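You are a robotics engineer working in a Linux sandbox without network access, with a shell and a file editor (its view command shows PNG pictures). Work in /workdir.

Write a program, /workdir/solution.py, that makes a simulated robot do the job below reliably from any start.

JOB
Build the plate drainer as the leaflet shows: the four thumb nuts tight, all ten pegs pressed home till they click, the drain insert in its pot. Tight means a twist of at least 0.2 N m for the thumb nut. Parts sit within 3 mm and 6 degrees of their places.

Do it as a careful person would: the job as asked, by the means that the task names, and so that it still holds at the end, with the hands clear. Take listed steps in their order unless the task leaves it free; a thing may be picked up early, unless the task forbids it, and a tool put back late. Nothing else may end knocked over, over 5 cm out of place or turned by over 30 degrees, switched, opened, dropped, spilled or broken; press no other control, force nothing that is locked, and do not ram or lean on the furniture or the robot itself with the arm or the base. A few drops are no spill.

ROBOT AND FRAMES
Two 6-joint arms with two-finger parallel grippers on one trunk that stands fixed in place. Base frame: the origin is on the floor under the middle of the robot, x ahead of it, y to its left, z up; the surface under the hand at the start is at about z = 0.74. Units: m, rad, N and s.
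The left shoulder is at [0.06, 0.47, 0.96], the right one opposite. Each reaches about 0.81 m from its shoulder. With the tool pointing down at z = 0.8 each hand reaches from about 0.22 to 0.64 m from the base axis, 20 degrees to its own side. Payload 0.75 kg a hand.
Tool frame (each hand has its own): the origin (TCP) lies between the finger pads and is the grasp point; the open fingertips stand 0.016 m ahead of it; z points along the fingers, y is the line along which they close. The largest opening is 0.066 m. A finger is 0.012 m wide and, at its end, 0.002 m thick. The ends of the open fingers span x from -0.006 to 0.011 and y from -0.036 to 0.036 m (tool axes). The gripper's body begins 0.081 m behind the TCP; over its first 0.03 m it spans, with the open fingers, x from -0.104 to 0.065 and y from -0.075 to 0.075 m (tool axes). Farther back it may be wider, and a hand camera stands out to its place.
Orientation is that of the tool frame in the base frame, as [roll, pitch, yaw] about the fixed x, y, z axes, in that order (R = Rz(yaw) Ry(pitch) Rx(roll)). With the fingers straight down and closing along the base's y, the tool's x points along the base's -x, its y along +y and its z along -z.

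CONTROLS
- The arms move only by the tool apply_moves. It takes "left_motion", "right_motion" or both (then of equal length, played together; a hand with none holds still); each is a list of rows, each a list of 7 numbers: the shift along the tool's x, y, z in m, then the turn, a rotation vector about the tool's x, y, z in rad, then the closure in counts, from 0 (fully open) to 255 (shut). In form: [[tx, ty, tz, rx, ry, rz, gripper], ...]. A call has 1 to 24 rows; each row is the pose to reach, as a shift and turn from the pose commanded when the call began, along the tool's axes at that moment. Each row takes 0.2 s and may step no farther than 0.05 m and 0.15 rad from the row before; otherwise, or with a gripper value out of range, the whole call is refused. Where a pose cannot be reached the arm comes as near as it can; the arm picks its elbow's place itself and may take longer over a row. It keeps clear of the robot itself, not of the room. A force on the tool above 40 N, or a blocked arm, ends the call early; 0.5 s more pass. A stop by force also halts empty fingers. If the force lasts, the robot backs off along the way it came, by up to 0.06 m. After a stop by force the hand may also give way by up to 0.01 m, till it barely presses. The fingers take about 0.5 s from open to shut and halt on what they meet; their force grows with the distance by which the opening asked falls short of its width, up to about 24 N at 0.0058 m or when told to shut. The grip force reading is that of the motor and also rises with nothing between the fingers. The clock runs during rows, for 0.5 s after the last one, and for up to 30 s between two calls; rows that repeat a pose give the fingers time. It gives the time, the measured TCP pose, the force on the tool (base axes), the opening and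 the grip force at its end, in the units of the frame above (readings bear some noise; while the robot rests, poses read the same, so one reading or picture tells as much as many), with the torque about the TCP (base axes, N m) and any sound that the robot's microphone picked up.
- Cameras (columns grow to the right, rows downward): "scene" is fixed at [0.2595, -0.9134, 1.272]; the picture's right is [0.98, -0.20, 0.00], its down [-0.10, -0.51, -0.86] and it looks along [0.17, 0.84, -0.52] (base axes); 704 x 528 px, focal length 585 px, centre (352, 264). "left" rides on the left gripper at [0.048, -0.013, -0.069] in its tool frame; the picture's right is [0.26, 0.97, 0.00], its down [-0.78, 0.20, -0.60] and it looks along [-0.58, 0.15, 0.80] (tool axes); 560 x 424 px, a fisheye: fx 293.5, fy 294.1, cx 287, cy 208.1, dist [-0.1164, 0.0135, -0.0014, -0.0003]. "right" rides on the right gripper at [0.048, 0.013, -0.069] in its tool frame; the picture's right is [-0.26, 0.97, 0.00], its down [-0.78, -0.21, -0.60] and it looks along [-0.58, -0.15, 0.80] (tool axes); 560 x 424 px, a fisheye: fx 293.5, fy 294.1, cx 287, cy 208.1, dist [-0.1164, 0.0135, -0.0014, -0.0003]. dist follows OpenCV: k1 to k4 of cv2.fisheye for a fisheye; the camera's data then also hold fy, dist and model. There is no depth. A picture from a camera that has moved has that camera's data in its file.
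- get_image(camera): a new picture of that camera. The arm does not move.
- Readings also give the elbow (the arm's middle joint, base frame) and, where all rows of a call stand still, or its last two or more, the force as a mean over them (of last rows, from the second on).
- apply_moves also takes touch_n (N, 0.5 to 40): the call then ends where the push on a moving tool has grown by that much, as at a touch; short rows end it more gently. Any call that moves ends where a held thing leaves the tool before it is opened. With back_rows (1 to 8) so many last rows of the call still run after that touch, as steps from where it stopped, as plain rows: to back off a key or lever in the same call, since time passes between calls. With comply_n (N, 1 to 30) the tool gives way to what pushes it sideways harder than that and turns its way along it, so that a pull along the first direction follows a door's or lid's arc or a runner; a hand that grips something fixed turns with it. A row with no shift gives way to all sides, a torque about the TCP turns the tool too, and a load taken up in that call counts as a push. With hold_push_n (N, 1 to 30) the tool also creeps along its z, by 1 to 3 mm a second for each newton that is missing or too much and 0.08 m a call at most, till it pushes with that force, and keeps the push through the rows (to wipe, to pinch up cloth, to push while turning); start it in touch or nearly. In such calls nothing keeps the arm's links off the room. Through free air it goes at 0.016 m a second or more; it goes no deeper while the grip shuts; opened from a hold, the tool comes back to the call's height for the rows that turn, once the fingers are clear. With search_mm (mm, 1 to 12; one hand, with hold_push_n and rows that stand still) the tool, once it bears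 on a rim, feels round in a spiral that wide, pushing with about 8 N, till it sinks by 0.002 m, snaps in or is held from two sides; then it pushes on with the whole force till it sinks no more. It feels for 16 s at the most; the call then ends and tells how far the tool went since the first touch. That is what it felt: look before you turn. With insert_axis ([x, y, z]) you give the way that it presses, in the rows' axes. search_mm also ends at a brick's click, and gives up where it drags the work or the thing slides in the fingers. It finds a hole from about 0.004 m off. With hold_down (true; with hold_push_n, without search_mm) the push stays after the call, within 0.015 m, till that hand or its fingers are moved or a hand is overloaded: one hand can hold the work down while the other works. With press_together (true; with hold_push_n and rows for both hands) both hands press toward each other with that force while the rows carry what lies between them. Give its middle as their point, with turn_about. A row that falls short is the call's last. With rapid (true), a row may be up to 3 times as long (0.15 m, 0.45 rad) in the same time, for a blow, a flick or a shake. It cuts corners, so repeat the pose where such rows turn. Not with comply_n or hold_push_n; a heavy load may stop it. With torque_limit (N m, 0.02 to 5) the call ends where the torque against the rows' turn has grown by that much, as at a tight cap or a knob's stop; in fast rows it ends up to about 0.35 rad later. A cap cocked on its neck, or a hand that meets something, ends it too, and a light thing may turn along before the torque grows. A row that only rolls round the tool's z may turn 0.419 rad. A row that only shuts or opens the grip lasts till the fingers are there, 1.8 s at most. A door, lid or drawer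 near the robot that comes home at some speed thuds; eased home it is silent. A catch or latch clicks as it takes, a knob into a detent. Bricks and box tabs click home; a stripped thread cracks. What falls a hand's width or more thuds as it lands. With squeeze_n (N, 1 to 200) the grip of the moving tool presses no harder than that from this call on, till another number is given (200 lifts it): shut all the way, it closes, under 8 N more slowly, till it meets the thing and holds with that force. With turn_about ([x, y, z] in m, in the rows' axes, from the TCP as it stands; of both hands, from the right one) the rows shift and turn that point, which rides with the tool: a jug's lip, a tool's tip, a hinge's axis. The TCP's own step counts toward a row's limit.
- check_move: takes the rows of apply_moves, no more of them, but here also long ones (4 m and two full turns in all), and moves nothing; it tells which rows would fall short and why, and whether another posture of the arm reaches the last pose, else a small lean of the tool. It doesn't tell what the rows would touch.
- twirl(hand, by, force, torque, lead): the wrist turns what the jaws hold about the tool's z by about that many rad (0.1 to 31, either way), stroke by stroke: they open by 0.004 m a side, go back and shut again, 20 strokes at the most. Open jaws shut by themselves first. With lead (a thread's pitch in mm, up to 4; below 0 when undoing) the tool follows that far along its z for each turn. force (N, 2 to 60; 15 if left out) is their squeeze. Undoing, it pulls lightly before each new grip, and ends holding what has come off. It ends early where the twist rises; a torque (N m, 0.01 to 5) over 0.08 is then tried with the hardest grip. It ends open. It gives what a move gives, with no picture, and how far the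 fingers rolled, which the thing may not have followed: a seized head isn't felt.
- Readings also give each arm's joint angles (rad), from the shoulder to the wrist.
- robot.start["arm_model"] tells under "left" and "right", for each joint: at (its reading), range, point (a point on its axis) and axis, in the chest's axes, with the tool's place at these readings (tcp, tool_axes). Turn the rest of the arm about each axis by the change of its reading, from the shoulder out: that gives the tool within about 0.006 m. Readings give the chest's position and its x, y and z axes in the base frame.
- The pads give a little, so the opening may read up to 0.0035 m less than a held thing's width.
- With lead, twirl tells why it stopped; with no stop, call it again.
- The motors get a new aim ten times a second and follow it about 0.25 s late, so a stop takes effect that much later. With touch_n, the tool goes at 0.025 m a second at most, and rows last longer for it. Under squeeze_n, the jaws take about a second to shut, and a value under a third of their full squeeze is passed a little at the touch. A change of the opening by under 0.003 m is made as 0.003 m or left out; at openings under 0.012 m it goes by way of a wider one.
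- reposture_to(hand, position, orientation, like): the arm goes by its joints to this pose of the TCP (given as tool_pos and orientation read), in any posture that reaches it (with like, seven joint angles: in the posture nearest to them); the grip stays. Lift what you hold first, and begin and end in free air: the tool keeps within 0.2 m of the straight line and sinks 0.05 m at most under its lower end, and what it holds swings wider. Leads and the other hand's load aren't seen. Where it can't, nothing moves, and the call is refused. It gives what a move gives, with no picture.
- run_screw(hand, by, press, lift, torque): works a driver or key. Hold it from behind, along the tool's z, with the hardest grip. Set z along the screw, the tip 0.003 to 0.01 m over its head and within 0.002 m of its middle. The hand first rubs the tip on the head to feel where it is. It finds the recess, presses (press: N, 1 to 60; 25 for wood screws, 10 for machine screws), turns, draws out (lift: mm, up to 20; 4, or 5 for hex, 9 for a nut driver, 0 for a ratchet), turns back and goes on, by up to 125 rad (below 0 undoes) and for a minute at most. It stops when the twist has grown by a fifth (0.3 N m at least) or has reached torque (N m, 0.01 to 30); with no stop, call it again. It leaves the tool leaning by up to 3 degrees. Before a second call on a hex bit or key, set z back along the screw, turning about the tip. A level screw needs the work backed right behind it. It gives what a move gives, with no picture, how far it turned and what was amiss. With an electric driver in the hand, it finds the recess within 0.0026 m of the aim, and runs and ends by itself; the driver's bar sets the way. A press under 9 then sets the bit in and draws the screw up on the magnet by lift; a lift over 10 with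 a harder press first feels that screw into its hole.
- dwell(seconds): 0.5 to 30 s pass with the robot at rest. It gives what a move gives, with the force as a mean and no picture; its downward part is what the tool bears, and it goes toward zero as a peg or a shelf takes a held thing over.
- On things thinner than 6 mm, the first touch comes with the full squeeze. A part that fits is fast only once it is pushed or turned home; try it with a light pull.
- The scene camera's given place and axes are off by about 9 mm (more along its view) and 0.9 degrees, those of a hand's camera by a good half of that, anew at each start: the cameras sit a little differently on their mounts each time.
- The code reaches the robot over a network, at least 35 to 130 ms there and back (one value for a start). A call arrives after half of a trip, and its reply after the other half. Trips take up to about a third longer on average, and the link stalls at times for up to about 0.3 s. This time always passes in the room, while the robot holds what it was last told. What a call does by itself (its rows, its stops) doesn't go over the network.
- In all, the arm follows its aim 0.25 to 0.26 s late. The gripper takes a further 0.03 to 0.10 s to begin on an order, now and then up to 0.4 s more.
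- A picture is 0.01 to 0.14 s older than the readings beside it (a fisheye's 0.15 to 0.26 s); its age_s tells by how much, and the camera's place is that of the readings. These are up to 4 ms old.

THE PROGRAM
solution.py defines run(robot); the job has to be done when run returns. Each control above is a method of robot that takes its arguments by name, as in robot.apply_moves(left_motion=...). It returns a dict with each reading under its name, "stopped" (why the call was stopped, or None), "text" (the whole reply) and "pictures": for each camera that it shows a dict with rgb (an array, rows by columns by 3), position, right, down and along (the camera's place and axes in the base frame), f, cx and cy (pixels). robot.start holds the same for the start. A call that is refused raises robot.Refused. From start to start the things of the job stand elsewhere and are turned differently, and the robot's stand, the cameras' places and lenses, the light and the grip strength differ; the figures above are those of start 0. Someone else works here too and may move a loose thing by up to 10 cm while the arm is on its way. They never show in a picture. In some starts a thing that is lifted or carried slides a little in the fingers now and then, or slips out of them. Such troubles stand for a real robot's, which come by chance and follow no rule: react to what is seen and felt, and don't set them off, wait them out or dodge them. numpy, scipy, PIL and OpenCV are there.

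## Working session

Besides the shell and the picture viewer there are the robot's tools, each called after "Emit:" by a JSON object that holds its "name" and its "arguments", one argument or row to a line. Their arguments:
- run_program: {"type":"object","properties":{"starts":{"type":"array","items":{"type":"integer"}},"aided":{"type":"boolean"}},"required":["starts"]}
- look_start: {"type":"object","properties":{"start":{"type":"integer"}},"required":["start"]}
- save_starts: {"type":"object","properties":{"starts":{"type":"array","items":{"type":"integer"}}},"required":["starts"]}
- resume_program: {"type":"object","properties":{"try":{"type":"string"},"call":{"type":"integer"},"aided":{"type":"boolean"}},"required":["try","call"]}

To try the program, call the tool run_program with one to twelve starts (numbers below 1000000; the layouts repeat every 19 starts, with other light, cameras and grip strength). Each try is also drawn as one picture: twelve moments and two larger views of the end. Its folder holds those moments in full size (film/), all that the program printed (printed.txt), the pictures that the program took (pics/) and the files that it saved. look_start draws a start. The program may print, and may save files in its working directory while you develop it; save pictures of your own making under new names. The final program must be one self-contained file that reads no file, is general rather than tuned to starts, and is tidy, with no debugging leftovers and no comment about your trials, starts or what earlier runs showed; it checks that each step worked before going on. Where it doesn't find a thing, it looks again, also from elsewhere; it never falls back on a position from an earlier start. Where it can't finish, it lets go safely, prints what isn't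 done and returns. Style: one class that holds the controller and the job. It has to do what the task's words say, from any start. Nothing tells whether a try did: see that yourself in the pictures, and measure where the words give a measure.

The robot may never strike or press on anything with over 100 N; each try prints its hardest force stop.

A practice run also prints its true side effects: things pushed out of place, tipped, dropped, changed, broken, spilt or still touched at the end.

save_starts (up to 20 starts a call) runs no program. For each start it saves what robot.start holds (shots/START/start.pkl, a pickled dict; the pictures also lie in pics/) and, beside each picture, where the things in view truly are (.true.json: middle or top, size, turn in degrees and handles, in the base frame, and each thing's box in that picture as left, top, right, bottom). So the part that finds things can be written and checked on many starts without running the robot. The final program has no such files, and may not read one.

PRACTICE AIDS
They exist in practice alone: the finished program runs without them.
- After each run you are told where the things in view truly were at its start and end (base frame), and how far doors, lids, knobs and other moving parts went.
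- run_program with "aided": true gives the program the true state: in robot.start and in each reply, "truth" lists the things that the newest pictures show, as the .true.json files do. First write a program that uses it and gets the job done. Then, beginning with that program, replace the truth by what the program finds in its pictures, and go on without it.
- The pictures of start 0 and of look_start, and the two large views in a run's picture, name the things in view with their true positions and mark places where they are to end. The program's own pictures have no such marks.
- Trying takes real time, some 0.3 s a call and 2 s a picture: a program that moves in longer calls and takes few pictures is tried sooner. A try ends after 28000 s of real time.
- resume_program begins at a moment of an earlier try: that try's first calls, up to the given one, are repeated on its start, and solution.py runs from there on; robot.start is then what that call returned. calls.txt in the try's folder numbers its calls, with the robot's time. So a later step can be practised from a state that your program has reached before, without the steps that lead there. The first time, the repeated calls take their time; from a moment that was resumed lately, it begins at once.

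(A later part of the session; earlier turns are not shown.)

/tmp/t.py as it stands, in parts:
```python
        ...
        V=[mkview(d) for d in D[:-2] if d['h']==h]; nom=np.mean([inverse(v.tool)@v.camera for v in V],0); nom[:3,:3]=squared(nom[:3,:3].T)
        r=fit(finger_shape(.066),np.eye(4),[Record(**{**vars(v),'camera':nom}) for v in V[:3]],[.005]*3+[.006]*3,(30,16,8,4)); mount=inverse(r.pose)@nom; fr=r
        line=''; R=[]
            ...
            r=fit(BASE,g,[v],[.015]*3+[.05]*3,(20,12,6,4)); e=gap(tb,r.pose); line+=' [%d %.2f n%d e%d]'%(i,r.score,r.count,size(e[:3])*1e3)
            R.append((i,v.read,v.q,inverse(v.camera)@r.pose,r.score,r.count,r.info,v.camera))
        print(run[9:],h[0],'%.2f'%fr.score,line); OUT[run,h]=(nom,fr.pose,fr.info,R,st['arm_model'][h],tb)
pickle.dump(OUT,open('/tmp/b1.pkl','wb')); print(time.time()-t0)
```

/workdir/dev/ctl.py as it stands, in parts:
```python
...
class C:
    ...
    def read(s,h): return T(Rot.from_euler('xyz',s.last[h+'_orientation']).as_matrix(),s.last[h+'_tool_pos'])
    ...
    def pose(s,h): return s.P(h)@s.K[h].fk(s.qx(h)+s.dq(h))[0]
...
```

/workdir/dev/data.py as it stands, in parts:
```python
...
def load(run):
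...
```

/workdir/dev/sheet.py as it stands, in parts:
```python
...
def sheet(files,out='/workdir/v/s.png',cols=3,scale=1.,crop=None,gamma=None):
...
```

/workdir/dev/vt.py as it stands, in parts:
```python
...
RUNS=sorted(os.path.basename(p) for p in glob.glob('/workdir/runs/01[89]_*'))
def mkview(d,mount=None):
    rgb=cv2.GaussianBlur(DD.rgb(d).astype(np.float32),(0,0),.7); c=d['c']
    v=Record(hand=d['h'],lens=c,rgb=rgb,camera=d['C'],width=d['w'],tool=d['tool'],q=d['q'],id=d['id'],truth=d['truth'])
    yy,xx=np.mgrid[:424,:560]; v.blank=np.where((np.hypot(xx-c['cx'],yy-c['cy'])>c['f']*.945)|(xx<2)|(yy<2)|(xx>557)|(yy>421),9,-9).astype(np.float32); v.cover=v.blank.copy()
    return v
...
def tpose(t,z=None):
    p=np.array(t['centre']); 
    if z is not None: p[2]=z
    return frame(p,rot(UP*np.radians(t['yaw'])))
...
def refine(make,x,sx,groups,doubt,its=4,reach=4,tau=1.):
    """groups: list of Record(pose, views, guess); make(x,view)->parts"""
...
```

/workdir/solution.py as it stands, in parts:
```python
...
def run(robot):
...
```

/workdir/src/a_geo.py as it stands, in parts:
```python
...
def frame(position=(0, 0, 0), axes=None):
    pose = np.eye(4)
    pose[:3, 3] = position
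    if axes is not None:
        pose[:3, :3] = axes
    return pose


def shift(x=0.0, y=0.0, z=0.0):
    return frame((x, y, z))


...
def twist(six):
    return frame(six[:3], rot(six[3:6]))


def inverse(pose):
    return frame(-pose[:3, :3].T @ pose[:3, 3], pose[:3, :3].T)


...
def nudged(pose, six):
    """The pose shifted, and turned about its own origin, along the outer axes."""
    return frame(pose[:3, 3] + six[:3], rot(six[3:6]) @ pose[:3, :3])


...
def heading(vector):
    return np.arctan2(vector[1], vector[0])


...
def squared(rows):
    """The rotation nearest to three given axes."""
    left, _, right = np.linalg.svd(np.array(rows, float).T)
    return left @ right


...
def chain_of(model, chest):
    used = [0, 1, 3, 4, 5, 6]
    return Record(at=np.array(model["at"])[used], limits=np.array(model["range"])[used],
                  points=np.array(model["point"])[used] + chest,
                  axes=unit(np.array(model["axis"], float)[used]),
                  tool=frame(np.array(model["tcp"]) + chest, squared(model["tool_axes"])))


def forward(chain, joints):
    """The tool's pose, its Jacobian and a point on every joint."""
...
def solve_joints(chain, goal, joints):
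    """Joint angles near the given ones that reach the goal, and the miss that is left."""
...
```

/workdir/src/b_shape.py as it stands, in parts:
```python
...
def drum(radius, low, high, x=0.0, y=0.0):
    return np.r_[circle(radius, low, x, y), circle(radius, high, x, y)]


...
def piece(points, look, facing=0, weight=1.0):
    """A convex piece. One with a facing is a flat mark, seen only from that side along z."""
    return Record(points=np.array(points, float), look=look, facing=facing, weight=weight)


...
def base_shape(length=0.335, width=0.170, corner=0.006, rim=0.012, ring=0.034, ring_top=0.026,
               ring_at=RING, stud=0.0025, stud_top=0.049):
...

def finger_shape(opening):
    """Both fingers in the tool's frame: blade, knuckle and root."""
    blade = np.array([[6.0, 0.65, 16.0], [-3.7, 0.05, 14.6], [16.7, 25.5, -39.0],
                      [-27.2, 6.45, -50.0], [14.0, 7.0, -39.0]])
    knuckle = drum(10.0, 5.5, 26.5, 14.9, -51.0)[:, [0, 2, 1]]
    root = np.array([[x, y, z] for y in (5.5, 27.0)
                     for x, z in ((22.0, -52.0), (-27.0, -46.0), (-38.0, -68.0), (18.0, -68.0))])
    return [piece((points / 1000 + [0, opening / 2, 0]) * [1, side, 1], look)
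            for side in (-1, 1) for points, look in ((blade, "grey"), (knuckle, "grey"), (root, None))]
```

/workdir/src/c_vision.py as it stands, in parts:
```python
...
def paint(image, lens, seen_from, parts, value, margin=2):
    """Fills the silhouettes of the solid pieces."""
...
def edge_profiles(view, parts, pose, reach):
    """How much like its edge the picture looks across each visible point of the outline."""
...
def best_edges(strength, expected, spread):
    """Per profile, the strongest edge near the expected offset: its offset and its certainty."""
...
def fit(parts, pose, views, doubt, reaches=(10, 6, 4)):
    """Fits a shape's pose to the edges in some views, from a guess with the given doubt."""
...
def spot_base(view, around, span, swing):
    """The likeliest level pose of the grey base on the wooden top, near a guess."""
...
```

```bash
cd /workdir; python3 - <<'E'
s=open('src/b_shape.py').read()
i=s.index('def finger_shape')
s=s[:i]+'''def finger_shape(opening):
    """Both fingers in the tool's frame: blade, knuckle and root."""
    blade = np.array([[9.0, 0.65, 16.5], [-0.7, 0.05, 15.1], [19.9, 25.5, -38.5],
                      [-23.9, 6.45, -49.6], [17.2, 7.0, -38.5]])
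    knuckle = drum(10.0, 5.5, 26.5, 18.2, -50.5)[:, [0, 2, 1]]
    root = np.array([[x, y, z] for y in (5.5, 27.0)
                     for x, z in ((25.0, -52.0), (-23.0, -46.0), (-33.0, -66.0), (21.0, -66.0))])
    return [piece((points / 1000 + [0, opening / 2, 0]) * [1, side, 1], look)
            for side in (-1, 1) for points, look in ((blade, "grey"), (knuckle, None), (root, None))]

'''
open('src/b_shape.py','w').write(s)
s=open('src/c_vision.py').read()
s+='''
def find_fingers(views, mount):
    """Where the fingers are seen, against where the camera's given mount would put them."""
    views = [Record(lens=view.lens, rgb=view.rgb, camera=mount, cover=np.maximum(view.blank, -0.034))
             for view in views]
    parts, doubt = finger_shape(0.066), [0.008] * 3 + [0.006] * 3
    tries = [fit(parts, shift(x, y, z), views[:2], doubt, (16, 8))
             for x in (-0.007, 0, 0.007) for y in (-0.004, 0.004) for z in (-0.007, 0, 0.007)]
    return fit(parts, max(tries, key=lambda found: found.score).pose, views, doubt, (6, 4, 4))

'''
open('src/c_vision.py','w').write(s)
s=open('/tmp/t.py').read()
i=s.index("r=fit(finger_shape");j=s.index("; mount=inverse")
s=s[:i]+"r=find_fingers(V[:6],nom)"+s[j:]
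s=s.replace("R.append((i,v.read","R.append((i,v.read").replace("print(run[9:],h[0],'%.2f'%fr.score,line)","print(run[9:],h[0],'%.2f'%fr.score,end=' | ')")
open('/tmp/t.py','w').write(s)
E
./py /tmp/t.py; ./py /tmp/t2.py | cut -c1-16,80-
```

```text
19 l 0.30 | 19 r 0.43 | 20 l 0.41 | 20 r 0.43 | 21 l 0.48 | 21 r 0.39 | 22 l 0.34 | 22 r 0.48 | 23 l 0.42 | 23 r 0.42 | 24 l 0.42 | 24 r 0.34 | 25 l 0.35 | 25 r 0.33 | 26 l 0.45 | 26 r 0.45 | 27 l 0.38 | 27 r 0.41 | 28 l 0.36 | 28 r 0.48 | 29 l 0.44 | 29 r 0.40 | 30 l 0.41 | 30 r 0.29 | 31 l 0.32 | 31 r 0.30 | 33 l 0.51 | 33 r 0.48 | 34 l 0.42 | 34 r 0.47 | 35 l 0.30 | 35 r 0.34 | 36 l 0.39 | 36 r 0.28 | 37 l 0.36 | 37 r 0.31 | 4.107081651687622
19 l 8 rms 0.65 4.  1. -3. -2.  2. -0.] fing-BA [-0.6 -0.1  1.1  0.9 -0.7 -6.4]
19 r 7 rms 0.67 3. -5. -2. -1. -0. -1.] fing-BA [ 1.3  3.6 -5.  -2.7  2.3 16.1]
20 l 8 rms 0.79 5.  4. -2.  6. -2. -1.] fing-BA [ 0.4 -0.7 -0.  -5.8 -6.  -4.6]
20 r 8 rms 0.82 7.  0. -2. -1. -1. -1.] fing-BA [-0.5  0.1  1.5  2.  -0.3 -2.3]
21 l 6 rms 0.94  [-7.  2. -2.  0.  0.  1.] fing-BA [ 0.7 -0.2  2.   3.7 -1.9 -8.8]
21 r 8 rms 0.71  -4. -1. -0.  0.] fing-BA [ 1.1  3.2 -3.5  0.5 -2.5 15.9]
22 l 8 rms 0.79  -6.  0. -1.  0.] fing-BA [-0.   0.  -1.  -5.3 -1.  -1.2]
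22 r 8 rms 0.65 2. -3. -2.  0.  2.  0.] fing-BA [-0.5  1.   1.6 -0.9  2.5 -0.9]
23 l 8 rms 0.70 2. -0. -4.  3.  0. -1.] fing-BA [ 0.4 -0.7  1.2 -2.6 -3.6 -1.2]
23 r 8 rms 0.55 1. -1. -1. -3. -2. -0.] fing-BA [ 2.5  3.2 -5.2 -1.7 -1.2  1. ]
24 l 8 rms 0.73  -4. -1.  1. -0.] fing-BA [  0.4  -0.5   0.6  -1.3   0.2 -12.8]
24 r 8 rms 0.76 11.   4.  -3.   0.   2.  -0.] fing-BA [ 1.4  3.7 -3.4 -2.9 -2.3  7.7]
25 l 8 rms 0.89 0. -0. -3.  2. -0. -1.] fing-BA [ 0.5 -1.1  0.8 -3.  -4.5 -2.8]
25 r 8 rms 0.61 -0. -2. -0. -0. -0.] fing-BA [ 2.4  3.6 -6.6  1.1 -3.4  7.1]
26 l 8 rms 0.80  4. -5. -0. -0. -1.] fing-BA [  1.9  -3.1  -7.1   3.8   1.9 -18.3]
26 r 8 rms 0.80 13.   2.  -3.  -4.  -2.  -1.] fing-BA [-0.1  0.7  0.4 -0.8  1.1 -5.6]
27 l 7 rms 0.82 1.  1. -2. -1. -0.  1.] fing-BA [ 0.1 -0.5  1.1 -2.6 -2.1 -3.1]
27 r 7 rms 0.84 5. -3. -2. -4. -4.  1.] fing-BA [-0.4  0.5  2.9  3.   0.  -2.3]
28 l 8 rms 0.58 2.  3. -4. -2.  2.  1.] fing-BA [-0.3  0.2  2.4 -0.3 -1.9 -3. ]
28 r 8 rms 0.55 1. -4. -4. -1. -1. -1.] fing-BA [ 0.1  0.7  1.2  1.3  0.9 -4.1]
29 l 8 rms 0.54 1. -1. -2.  7. -3. -1.] fing-BA [ 0.1 -0.5  1.3 -0.2 -2.4 -3. ]
29 r 8 rms 0.69 2. -0. -3. -1. -1.  1.] fing-BA [ 2.1  4.  -6.7  5.2  1.4 13.9]
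30 l 8 rms 0.86  -3.  3. -5.  0.] fing-BA [ 0.2 -0.2  0.7 -4.2 -0.3 -3.1]
30 r 8 rms 0.57 2. -2. -1. -3. -2.  1.] fing-BA [ 2.5  4.8 -5.1  1.   2.9 10.7]
31 l 8 rms 0.74 4. -1. -2.  3. -2.  0.] fing-BA [ 0.6 -0.9  1.2 -3.3 -5.4 -1.9]
31 r 8 rms 1.67  [-0. -4. -1.  4.  2.  1.] fing-BA [ 5.2  4.1 -4.7  5.7 -8.7  2.4]
33 l 7 rms 1.22 5.  3. -2.  4. -2.  1.] fing-BA [ 0.5 -1.1  0.2 -5.1 -2.6 -3.8]
33 r 6 rms 0.53 3.  2. -0. -2. -0.  1.] fing-BA [-0.   0.8 -0.3  2.2 -2.8 -4.6]
34 l 7 rms 0.55 1.  1. -3.  0.  2. -1.] fing-BA [ 0.7 -0.4  0.5 -4.1 -1.4  3.6]
34 r 7 rms 0.77 5.  3. -2. -1.  0.  1.] fing-BA [-0.8  0.9  1.8 -0.9  1.  -2.1]
35 l 6 rms 1.37 1. -1.  0. -0.  0. -1.] fing-BA [ 0.5 -1.9 -0.9 -7.1 -4.  -5.5]
35 r 8 rms 1.00  -7.  0. -2. -1.] fing-BA [ 2.4  3.4 -3.8 -3.6  5.3 12.8]
36 l 6 rms 0.95 6. -3. -3.  5. -1. -1.] fing-BA [-0.7 -0.2  1.8 -4.2  1.8 -6.3]
36 r 8 rms 1.39 4. -3. -1. -0. -2.  1.] fing-BA [ 2.9  4.6 -6.6 -2.4 -1.7 14.4]
37 l 6 rms 1.00 1.  2. -5. -1. -0.  1.] fing-BA [-1.1  0.2  3.  -0.3  5.2  5.1]
37 r 8 rms 0.67 1. -2. -8. -1. -2.  1.] fing-BA [ 1.5  4.3 -7.1  2.  -4.3  6.9]
sd [4.94 6.67 6.2.89 3.69 4.02]
[  2.77  -0.85  -0.54  -1.46   0.77  -2.9    0.37  -0.21  -0.29   0.42  -0.49   0.93  -2.83  -1.88  -3.1 ]
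[15.9   3.53  5. 2.37  1.4   2.75  1.73  0.88  0.65  0.78  2.08  2.98  2.69  5.19]
[ 2.09  1.37 -1.-1.38 -1.98 -0.9  -1.    0.23  1.35  3.33 -3.66  0.75 -0.15  4.66]
[10.28  3.47  6. 2.79  2.04  1.72  1.59  0.75  1.55  1.63  3.41  2.59  3.13  7.51]
```

```bash
cd /workdir; cat >> dev/vt.py <<'E'
def drawfit(v,parts,r,z=2,im=None,g=.7,pose=None):
    if im is None: im=cv2.resize((255*(v.rgb/255)**g).astype(np.uint8),None,fx=z,fy=z,interpolation=cv2.INTER_CUBIC)
    for s,sl,w,idx,pl in edge_profiles(v,parts,r.pose if pose is None else pose,4):
        o,c=best_edges(s,np.zeros(len(s)),1.5); m=c*np.exp(-.5*(o/1.2)**2)
        for u,k in zip(pl[:,4],m):
            x,y=np.round((u+.5)*z-.5).astype(int); im[max(y,0):y+2,max(x,0):x+2]=(0,255,0) if k>.5 else (255,255,0) if k>.2 else (255,0,0)
    return im
E
cat > /tmp/t3.py <<'E'
from vt import *
o=[]
for run in ('018_start19','018_start25'):
    st,D=DD.load(run); V=[mkview(d) for d in D[:-2] if d['h']=='right']; nom=inverse(V[0].tool)@V[0].camera
    r=find_fingers(V[:6],nom); print(r.score,r.scores)
    for v in (V[0],V[7],V[12]):
        v.camera=nom; v.cover=np.maximum(v.blank,-.034); o.append(drawfit(v,finger_shape(.066),r,z=1))
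sheet(o,cols=3,scale=1.1)
E
./py /tmp/t3.py
```

```text
0.4289333244662437 [0.59 0.   0.   0.28 0.   0.  ]
0.3256962332311046 [0.51 0.   0.   0.15 0.   0.  ]
```

View /workdir/v/s.png

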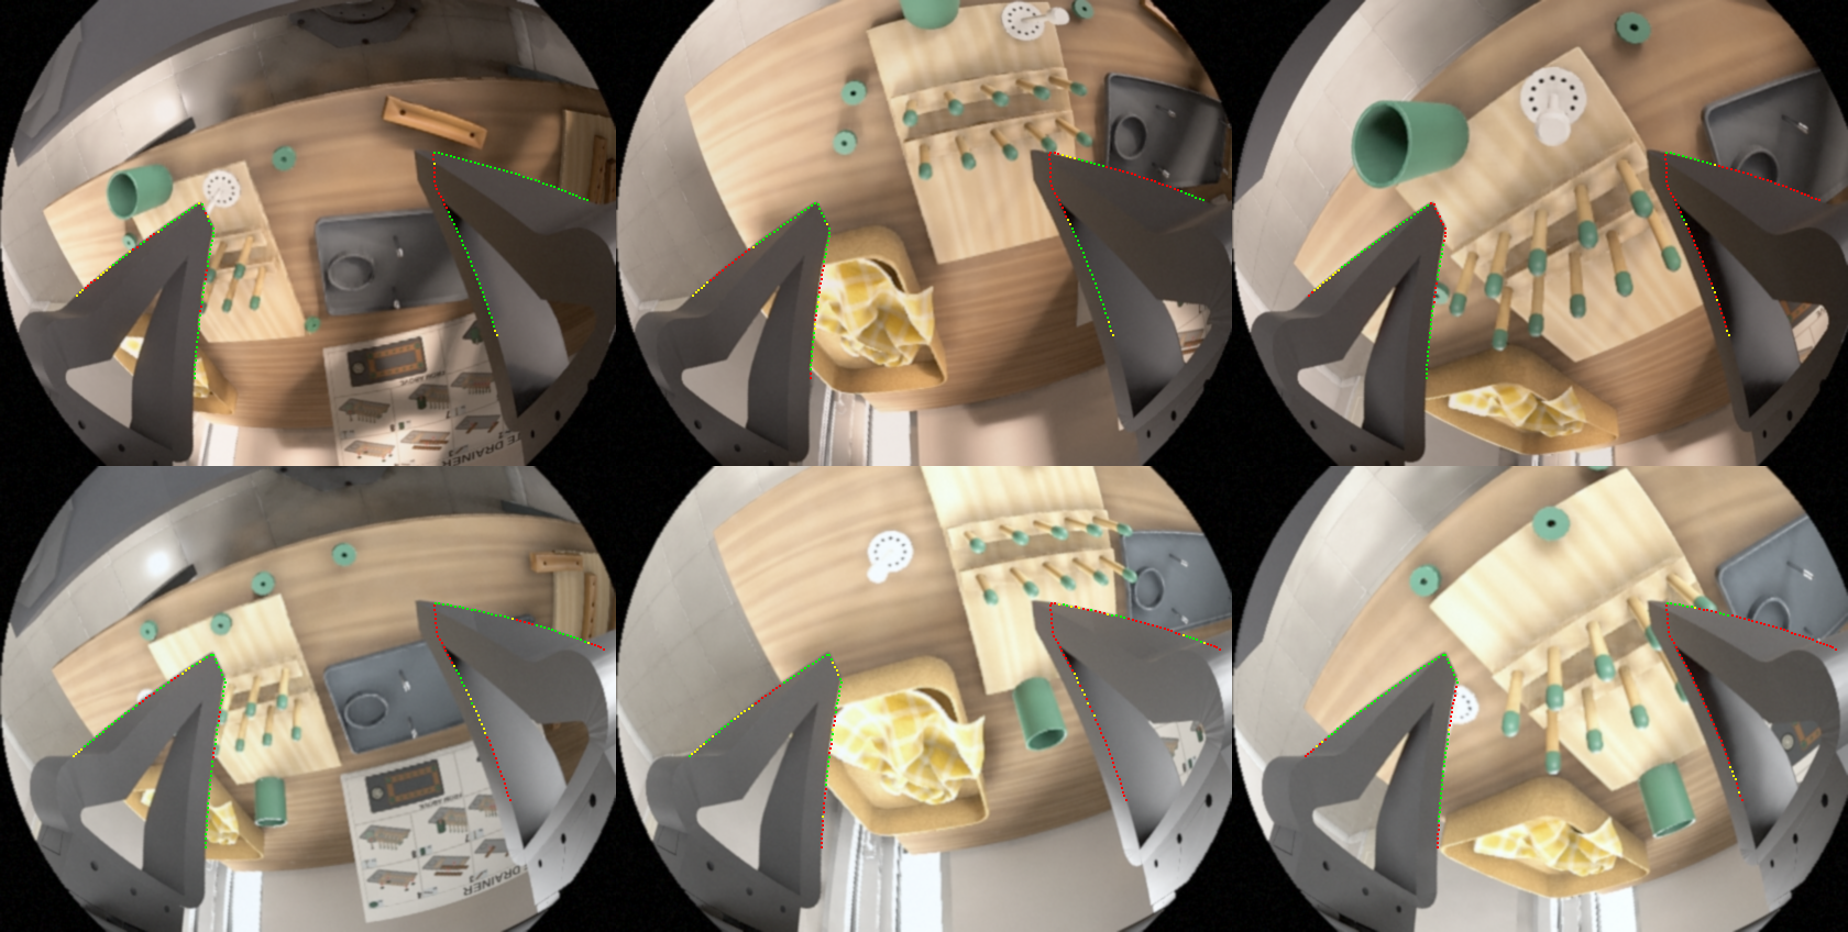

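```bash
cd /workdir; python3 - <<'E'
s=open('src/c_vision.py').read()
i=s.index('def find_fingers')
s=s[:i]+'''def find_fingers(views, mount):
    """Where the open fingers are seen, against where the camera's given mount would put them."""
    steady = [Record(lens=views[0].lens, rgb=np.mean([view.rgb for view in views], 0), camera=mount,
                     cover=np.maximum(views[0].blank, -0.034))]
    parts, doubt = finger_shape(0.066), [0.008] * 3 + [0.006] * 3
    tries = [fit(parts, shift(x, y, z), steady, doubt, (16, 8, 4))
             for x in (-0.007, 0, 0.007) for y in (-0.004, 0.004) for z in (-0.007, 0, 0.007)]
    return max(tries, key=lambda found: found.score)

'''
open('src/c_vision.py','w').write(s)
E
sed -i 's/find_fingers(V\[:6\]/find_fingers(V[:13]/' /tmp/t.py; ./py /tmp/t.py; ./py /tmp/t2.py | sed 's/dq.*fing-BA//' | paste - -
```

```text
19 l 0.39 | 19 r 0.69 | 20 l 0.68 | 20 r 0.56 | 21 l 0.73 | 21 r 0.73 | 22 l 0.45 | 22 r 0.70 | 23 l 0.65 | 23 r 0.74 | 24 l 0.59 | 24 r 0.51 | 25 l 0.50 | 25 r 0.52 | 26 l 0.56 | 26 r 0.61 | 27 l 0.48 | 27 r 0.56 | 28 l 0.48 | 28 r 0.76 | 29 l 0.60 | 29 r 0.83 | 30 l 0.62 | 30 r 0.55 | 31 l 0.45 | 31 r 0.59 | 33 l 0.71 | 33 r 0.85 | 34 l 0.60 | 34 r 0.75 | 35 l 0.38 | 35 r 0.50 | 36 l 0.55 | 36 r 0.46 | 37 l 0.41 | 37 r 0.42 | 3.6701042652130127
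19 l 8 rms 0.67  [-0.5 -0.1  0.9  0.5 -5.9 -3.9]	19 r 7 rms 0.78  [-0.6  0.3  0.4 -1.4 -1.4 -6.7]
20 l 8 rms 0.81  [ 0.6 -0.7 -0.5 -1.8 -9.1 -1.1]	20 r 8 rms 0.82  [-0.6  0.2  0.8  2.5 -5.4 -0.1]
21 l 6 rms 1.40  [ 0.6  0.1  0.9  6.2 -1.6 -4.1]	21 r 8 rms 0.72  [-0.3  0.2  1.7  1.2 -1.   1.9]
22 l 8 rms 0.81  [ 0.   0.3 -1.2 -4.4  0.1  0.7]	22 r 8 rms 0.66  [-0.4  1.1  1.1 -0.1  5.3 -0.7]
23 l 8 rms 0.70  [ 0.4 -0.6  1.3 -0.4 -5.8  1.5]	23 r 8 rms 0.52  [-0.3  0.7  0.7  1.  -1.9  2.5]
24 l 8 rms 0.77  [ 0.2 -0.1  1.  -1.   0.9 -6.6]	24 r 8 rms 0.75  [-0.1  1.1  0.6 -0.4 -8.1 -5.1]
25 l 8 rms 0.89  [ 0.5 -0.9  0.6 -1.5 -5.4 -0. ]	25 r 8 rms 0.64  [-0.   0.4  0.6 -0.  -6.8 -9.1]
26 l 8 rms 0.95  [-0.2  0.  -0.3  1.6 -4.2 -2.1]	26 r 8 rms 0.79  [ 0.1  0.6 -0.1  0.6  3.3 -3.6]
27 l 8 rms 0.98  [ 0.1 -0.5  0.9 -5.1 -5.  -2. ]	27 r 7 rms 0.80  [-0.2  0.4  2.4  4.2  0.5 -0.6]
28 l 8 rms 0.58  [-0.3  0.3  2.4 -5.3 -7.3 -3.2]	28 r 8 rms 0.54  [ 0.1  0.8  1.   3.5  5.2 -3.1]
29 l 8 rms 0.55  [ -0.   -0.4   1.5  -1.4 -11.2  -1.4]	29 r 7 rms 0.69  [-0.3  0.5  1.   3.5  1.3 -5. ]
30 l 8 rms 0.86  [ 0.1 -0.2  0.4 -2.5 -3.3 -1.9]	30 r 8 rms 0.59  [ 0.4  1.9  0.5  3.  -0.1 -5.3]
31 l 8 rms 0.73  [ 0.7 -0.6  0.5 -0.8 -7.4  2.9]	31 r 8 rms 1.69  [  2.4   1.9   0.6   6.8 -11.1   0.7]
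33 l 7 rms 0.82  [ 0.5 -1.2  0.  -4.9  0.  -3.1]	33 r 6 rms 0.52  [-0.1  0.8 -0.4  1.1 -3.1 -4.2]
34 l 8 rms 0.53  [ 0.7 -0.1  0.4 -2.3 -5.2  5.6]	34 r 7 rms 0.78  [-0.8  0.9  1.6 -1.7  1.1 -2.8]
35 l 6 rms 1.33  [ 0.2 -1.5 -0.5 -5.6 -6.6 -1.9]	35 r 7 rms 0.77  [ 2.2  3.1 -4.   0.   0.4  2.6]
36 l 6 rms 0.95  [-0.7 -0.2  1.5 -0.2 -3.4 -1.6]	36 r 7 rms 0.75  [ 0.3  1.4  0.2 -0.9 -7.2 -2.7]
37 l 5 rms 0.84  [-1.3 -0.8  4.1 -6.4  3.5  1.1]	37 r 8 rms 0.68  [-0.5  1.1  0.   6.5 -1.9 -3.6]
sd [4.93 6.62 7.13 2.1  5.88 8.3  0.47 0.4  1.87 1.58 1.9  7.87 1.53 1.57 3.69 2.89 3.52 4.01]	[  2.83  -0.83  -1.58  -1.43   0.59 -14.36  -0.2   -0.12   0.34   3.02   6.64  -0.54  -1.26   0.87  -2.9    0.87  -0.15  -0.3    0.18  -0.27   0.72  -1.66  -5.09  -1.74]
[15.55  3.54  5.43 46.49 20.11 34.66  3.11  3.29  5.12  3.81  4.78  0.81  3.95  2.5   1.25  2.75  1.78  0.88  0.53  0.48  1.16  2.99  3.61  2.73]	[  1.95   1.53  -1.24 -10.08  -6.2   14.94  -0.88  -0.56  -2.68  -1.95  -0.03  -0.55  -1.98  -1.37  -2.12  -1.21  -0.51   0.21  -0.15   0.8    0.62   1.07  -1.19  -2.94]
[10.17  2.85  6.91 32.76 17.89 35.43  5.09  3.23  4.32  4.41  6.61  0.89  5.08  3.03  1.83  1.71  1.58  0.73  0.85  0.72  1.26  2.44  4.42  3.17]	
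```

```bash
cd /workdir; python3 - <<'E'
s=open('src/c_vision.py').read()
i=s.index('def find_fingers')
s=s[:i]+'''def find_fingers(views, mount):
    """Where the open fingers are seen, against where the camera's given mount would put them."""
    stack = np.array([view.rgb for view in views])
    warmth = np.square(np.maximum(stack[..., :1] - stack[..., 2:], 1))
    steady = [Record(lens=views[0].lens, rgb=(stack * warmth).sum(0) / warmth.sum(0), camera=mount,
                     cover=np.maximum(views[0].blank, -0.034))]
    parts, doubt = finger_shape(0.066), [0.008] * 3 + [0.006] * 3
    tries = [fit(parts, shift(x, y, z), steady, doubt, (16, 8, 4))
             for x in (-0.007, 0, 0.007) for y in (-0.004, 0.004) for z in (-0.007, 0, 0.007)]
    return max(tries, key=lambda found: found.score)

'''
open('src/c_vision.py','w').write(s)
E
cat > dev/cal.py <<'E'
from vt import *
SH={'left':np.array([.06,.47,.96]),'right':np.array([.06,-.47,.96])}
def whiten(info,extra): return np.linalg.cholesky(np.linalg.inv(np.linalg.inv(info)+extra)).T
def camera(A,x,q): return frame(SH[A.h])@twist(x[12:18])@frame(-SH[A.h])@forward(A.ch,q+x[:6])[0]@inverse(twist(x[6:12]))@A.nom
def obs(v,r):
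    L=np.eye(6); L[:3,3:]=np.cross(np.eye(3),r.pose[:3,3]-v.camera[:3,3]).T
    return (v.q,inverse(v.camera)@r.pose,v.camera,whiten(r.info,L@np.diag([.0004**2]*3+[.0015**2]*3)@L.T))
def ba(arms,B,pl=(.003,.003),fing=1.,scale=False):
    sig=np.r_[[.02,.012,.015,.05,.04,.05],[.006]*3,[.008]*3,[pl[0]]*3,[pl[1]]*3]; n=len(arms)*18
    def res(x):
        Bx=nudged(B,np.r_[x[n:n+2],0,0,0,x[n+2]]); o=[];p=[]
        for k,A in enumerate(arms):
            y=x[18*k:18*k+18]
            for q,Z,cam,W in A.obs:
                Z=Z.copy(); Z[:3,3]*=1+x[-1]; o.append(W@gap(cam@Z,cam@inverse(camera(A,y,q))@Bx))
            p+=[y/sig,gap(twist(y[6:12]),A.f.pose)/([.0007,.0007,.001,.003,.004,.003])*fing]
        return np.r_[np.concatenate(o),np.concatenate(p),x[-1]/(.01 if scale else 1e-6)]
    s=least_squares(res,np.r_[np.concatenate([A.x for A in arms]),np.zeros(4)],x_scale=.01,loss='soft_l1',ftol=1e-4)
    for k,A in enumerate(arms):
        A.x=s.x[18*k:18*k+18]
        for v in A.V: v.camera=camera(A,A.x,v.q)
    m=sum(len(A.obs) for A in arms)*6
    return nudged(B,np.r_[s.x[n:n+2],0,0,0,s.x[n+2]]),np.sqrt(np.mean(s.fun[:m]**2)),s.x[-1]
def calibrate(run,BASE,use=(0,1,2,3,4,5,10,11)):
    st,D=DD.load(run); arms=[]; Bs=[]
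    for h in SH:
        V=[mkview(d) for d in D[:-2] if d['h']==h]; nom=np.mean([inverse(v.tool)@v.camera for v in V],0); nom[:3,:3]=squared(nom[:3,:3].T)
        A=Record(h=h,V=V,nom=nom,ch=chain_of(st['arm_model'][h],np.array([0,0,.96])),f=find_fingers(V[:13],nom),obs=[]); A.x=np.r_[np.zeros(6),gap(np.eye(4),A.f.pose),np.zeros(6)]; arms.append(A)
        for i,v in enumerate(V):
            v.q=solve_joints(A.ch,v.camera@inverse(nom),v.q)[0]; v.camera=camera(A,A.x,v.q); paint(v.cover,v.lens,inverse(nom)@A.f.pose,finger_shape(v.width),9,3)
            if i in use:
                g=spot_base(v,frame((.52,0,TABLE),rot(UP*-np.pi/2)),.14,.4)
                if g is None: continue
                r=fit(BASE,g,[v],[.015]*3+[.05]*3,(20,12,6,4))
                if r.score>.68: A.obs.append(obs(v,r)); Bs.append(r.pose)
    B=frame(np.r_[np.median([b[:2,3] for b in Bs],0),TABLE],rot(UP*np.median([heading(b[:,0]) for b in Bs])))
    B,rms,_=ba(arms,B)
    for A in arms:
        A.obs=[]; A.fits=[]
        for i in use:
            v=A.V[i]; r=fit(BASE,B,[v],[.004]*3+[.015]*3,(10,6,4))
            if r.score>.6: A.obs.append(obs(v,r)); A.fits.append((v,r))
    B,rms,_=ba(arms,B)
    tr={(t['name'],tuple(t['centre'])):t for d in D for t in d['truth']}
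    return Record(arms=arms,B=B,rms=rms,truth=list(tr.values()),run=run)
E
cat > /tmp/t.py <<'E'
from cal import *
BASE=base_shape(); G=[]; Cs=[]
for run in RUNS[::2]:
    t0=time.time(); c=calibrate(run,BASE); t1=time.time()-t0; tb=tpose([t for t in c.truth if t['name']=='drainer base'][0],TABLE); Cs.append(c)
    print(run[9:],'f',[round(A.f.score,2) for A in c.arms],[len(A.obs) for A in c.arms],'rms %.2f'%c.rms,gap(tb,c.B)[[0,1,5]]*1e3,'pl',[(A.x[12:]*1e3).round() for A in c.arms],'rigid %.2f'%ba(c.arms,c.B,(1e-4,1e-4))[1],'scale',np.round(ba(c.arms,c.B,scale=True)[1:],4),'%.0fs'%t1)
    G+=[Record(pose=r.pose,guess=r.pose,views=[v]) for A in c.arms for v,r in A.fits]
x0=np.array([335,170,6,12,34,26,127.5,2.5,49.])
x=refine(lambda x,v:base_shape(*x/1e3),x0,[.01,2,3,3,2,5,2,.5,2],G,[.002]*3+[.006]*3,its=4)
sheet([drawfit(g.views[0],base_shape(*x/1e3),g) for g in (G[2],G[11],G[27],G[43])],cols=2,scale=.8)
E
./py /tmp/t.py
```

```text
19 f [np.float64(0.54), np.float64(0.85)] [8, 8] rms 0.58 [ 0.25 -0.82 -6.86] pl [array([-1.,  2., -3., -2.,  2., -0.]), array([ 1., -2., -2., -0., -0., -0.])] rigid 0.73 scale [ 0.49 -0.01] 7s
21 f [np.float64(0.84), np.float64(0.74)] [8, 8] rms 0.65 [ 5.35 -2.31 -3.89] pl [array([ 0.,  2., -6., -3.,  1.,  0.]), array([-0., -2., -1., -0., -0., -0.])] rigid 0.84 scale [ 0.57 -0.01] 7s
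23 f [np.float64(0.79), np.float64(0.72)] [8, 8] rms 0.51 [ 2.58  0.1  -0.47] pl [array([-0.,  0., -5.,  1., -1., -0.]), array([ 0., -0., -1., -2., -2., -0.])] rigid 0.59 scale [ 0.47 -0.  ] 7s
25 f [np.float64(0.66), np.float64(0.75)] [8, 8] rms 0.68 [3.18 3.25 7.37] pl [array([-0.,  0., -4.,  1., -1., -0.]), array([ 0., -0., -3.,  0., -1.,  0.])] rigid 0.72 scale [ 0.6  -0.01] 7s
27 f [np.float64(0.66), np.float64(0.73)] [8, 8] rms 0.62 [-3.73 -2.12 -5.27] pl [array([ 1.,  1., -3., -1., -0.,  0.]), array([-1., -1., -3., -5., -3.,  0.])] rigid 0.80 scale [ 0.52 -0.01] 7s
29 f [np.float64(0.82), np.float64(0.94)] [8, 8] rms 0.58 [2.27 1.44 0.99] pl [array([-0., -1., -2.,  6., -3., -0.]), array([ 0.,  1., -3., -1., -1.,  0.])] rigid 0.74 scale [ 0.5  -0.01] 7s
31 f [np.float64(0.69), np.float64(0.72)] [8, 8] rms 1.11 [ 3.13  0.56 -4.72] pl [array([ 0.,  1., -3.,  2., -3., -0.]), array([-0., -1., -3.,  1.,  1.,  0.])] rigid 1.15 scale [ 1.06 -0.01] 7s
34 f [np.float64(0.83), np.float64(0.92)] [8, 8] rms 0.50 [ 4.   -0.49  6.47] pl [array([ 0., -1., -3., -0.,  1., -0.]), array([-0.,  1., -3., -2., -0.,  0.])] rigid 0.59 scale [ 0.45 -0.  ] 8s
36 f [np.float64(0.75), np.float64(0.51)] [8, 8] rms 0.75 [  0.93  -0.94 -10.01] pl [array([-0., -1., -4.,  3., -0., -0.]), array([ 0.,  1., -1., -1., -2.,  0.])] rigid 0.82 scale [ 0.68 -0.01] 7s
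0 n 25896 med 0.835 in1 0.59 [335.   170.3    8.63  10.75  33.84  25.53 128.08   2.43  48.77]
1 n 26007 med 0.372 in1 0.75 [335.   170.22  10.57  10.48  33.7   25.26 128.37   2.38  48.83]
2 n 25957 med 0.245 in1 0.79 [335.   170.13  11.29  10.47  33.59  25.07 128.57   2.32  48.95]
3 n 25937 med 0.216 in1 0.81 [335.   170.07  11.53  10.49  33.5   24.92 128.71   2.27  49.1 ]
 sd [0.01 0.12 0.21 0.17 0.13 0.36 0.18 0.06 0.66]
```

View /workdir/v/s.png

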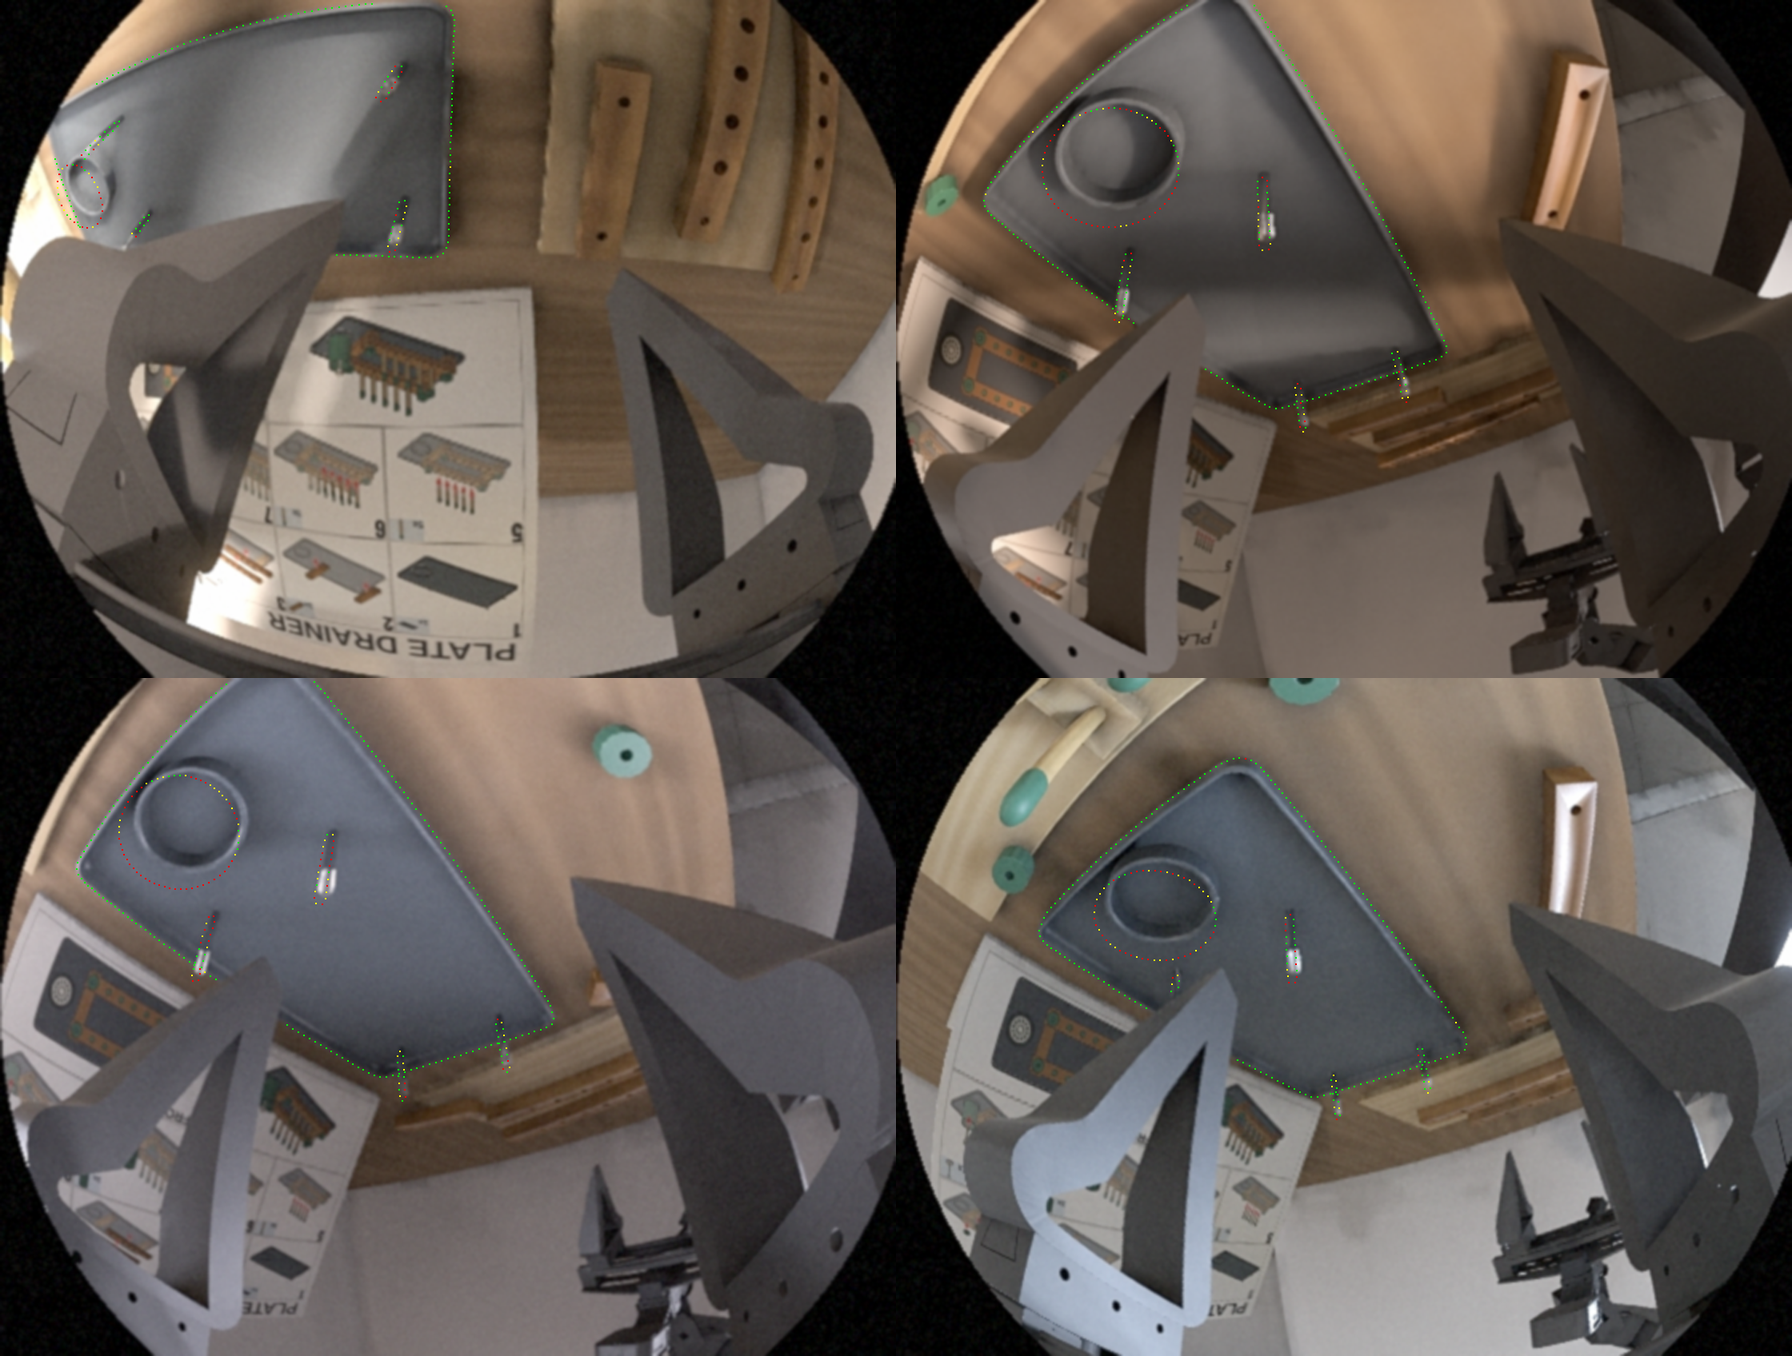

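```bash
cd /workdir; cat > /tmp/t.py <<'E'
from cal import *
x0=np.array([335,170,12,10.5,32.5,16,127.5,2.3,49.])
BASE=base_shape(*x0/1e3); G=[]; Cs=[]
for run in RUNS[::2]:
    t0=time.time(); c=calibrate(run,BASE); t1=time.time()-t0; tb=tpose([t for t in c.truth if t['name']=='drainer base'][0],TABLE); Cs.append(c)
    print(run[9:],[len(A.obs) for A in c.arms],'rms %.2f'%c.rms,gap(tb,c.B)[[0,1,5]]*1e3,'pl',*[(A.x[12:]*1e3).round() for A in c.arms],'f',*[gap(twist(A.x[6:12]),A.f.pose)[:3]*1e3 for A in c.arms],'rigid %.2f'%ba(c.arms,c.B,(1e-4,1e-4))[1],'scale %.2f %.4f'%ba(c.arms,c.B,scale=True)[1:])
    G+=[Record(pose=r.pose,guess=r.pose,views=[v]) for A in c.arms for v,r in A.fits]
x=refine(lambda x,v:base_shape(*x/1e3),x0,[.01,2,3,3,2,5,2,.5,2],G,[.002]*3+[.006]*3,its=5)
im=[drawfit(g.views[0],base_shape(*x/1e3),g,z=4)[0:800,300:1300] for g in (G[11],G[27],G[43],G[59])]
sheet(im,cols=2,scale=.7)
E
./py /tmp/t.py
```

```text
19 [8, 8] rms 0.50 [-0.41 -1.13 -7.42] pl [-1.  2. -4. -2.  2. -0.] [ 1. -2. -3. -0. -0. -0.] f [-0.64  0.05  0.18] [-0.49  0.4   0.27] rigid 0.68 scale 0.48 -0.0033
21 [8, 8] rms 0.58 [ 4.81 -2.31 -4.53] pl [ 0.  2. -7. -3.  2.  0.] [-0. -2. -2. -0. -1. -0.] f [-0.05 -0.2   0.34] [ 0.6   2.54 -0.66] rigid 0.80 scale 0.56 -0.0041
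23 [8, 8] rms 0.43 [ 1.85  0.08 -0.89] pl [-0. -0. -5.  1. -0. -0.] [ 0.  0. -2. -2. -1. -0.] f [-0.23 -0.48  0.62] [-0.71  0.43  0.31] rigid 0.51 scale 0.42 -0.0005
25 [8, 8] rms 0.54 [2.51 3.09 6.87] pl [-0. -1. -4.  1. -1. -0.] [ 0.  1. -3. -0. -1.  0.] f [ 0.   -0.54  0.36] [-0.34  0.2   0.42] rigid 0.61 scale 0.52 -0.0023
27 [8, 8] rms 0.51 [-4.55 -1.95 -5.7 ] pl [ 1.  1. -3. -1. -0.  0.] [-1. -1. -4. -5. -4.  0.] f [-0.1  -0.21  0.18] [-0.19  0.15  0.54] rigid 0.70 scale 0.49 -0.0028
29 [8, 8] rms 0.49 [1.43 1.17 0.91] pl [-0. -1. -2.  6. -2. -0.] [ 0.  1. -3. -1. -1.  0.] f [-0.28 -0.21  0.48] [-0.3   0.32  0.36] rigid 0.66 scale 0.46 -0.0023
31 [8, 8] rms 1.01 [ 2.39  0.4  -4.61] pl [ 0.  1. -3.  3. -3. -0.] [-0. -1. -3.  1.  1.  0.] f [ 0.09 -0.01  0.2 ] [0.53 1.15 0.45] rigid 1.05 scale 0.99 -0.0030
34 [8, 8] rms 0.44 [3.07 0.23 6.44] pl [ 0. -2. -3. -0.  1. -0.] [-0.  2. -5. -2. -1.  0.] f [0.05 0.26 0.2 ] [-0.63  0.69  0.39] rigid 0.57 scale 0.44 -0.0004
36 [8, 8] rms 0.63 [ 0.12 -1.05 -9.74] pl [-0. -1. -5.  4. -1. -0.] [ 0.  1. -2. -1. -1.  0.] f [-0.62  0.08  0.36] [-0.22  1.03  0.46] rigid 0.73 scale 0.61 -0.0025
0 n 27015 med 0.478 in1 0.76 [335.   170.13  11.94   9.95  32.3   15.42 127.52   2.24  49.09]
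1 n 27049 med 0.243 in1 0.80 [335.   170.08  11.88   9.9   32.13  14.91 127.4    2.2   49.25]
2 n 27101 med 0.220 in1 0.80 [335.   170.03  11.84   9.92  32.01  14.32 127.23   2.16  49.4 ]
3 n 27108 med 0.215 in1 0.81 [335.   170.    11.82   9.93  31.95  13.64 127.     2.13  49.54]
4 n 27116 med 0.209 in1 0.82 [335.   169.98  11.81   9.94  31.99  12.95 126.77   2.1   49.68]
 sd [0.01 0.12 0.2  0.17 0.09 0.27 0.13 0.06 0.63]
```

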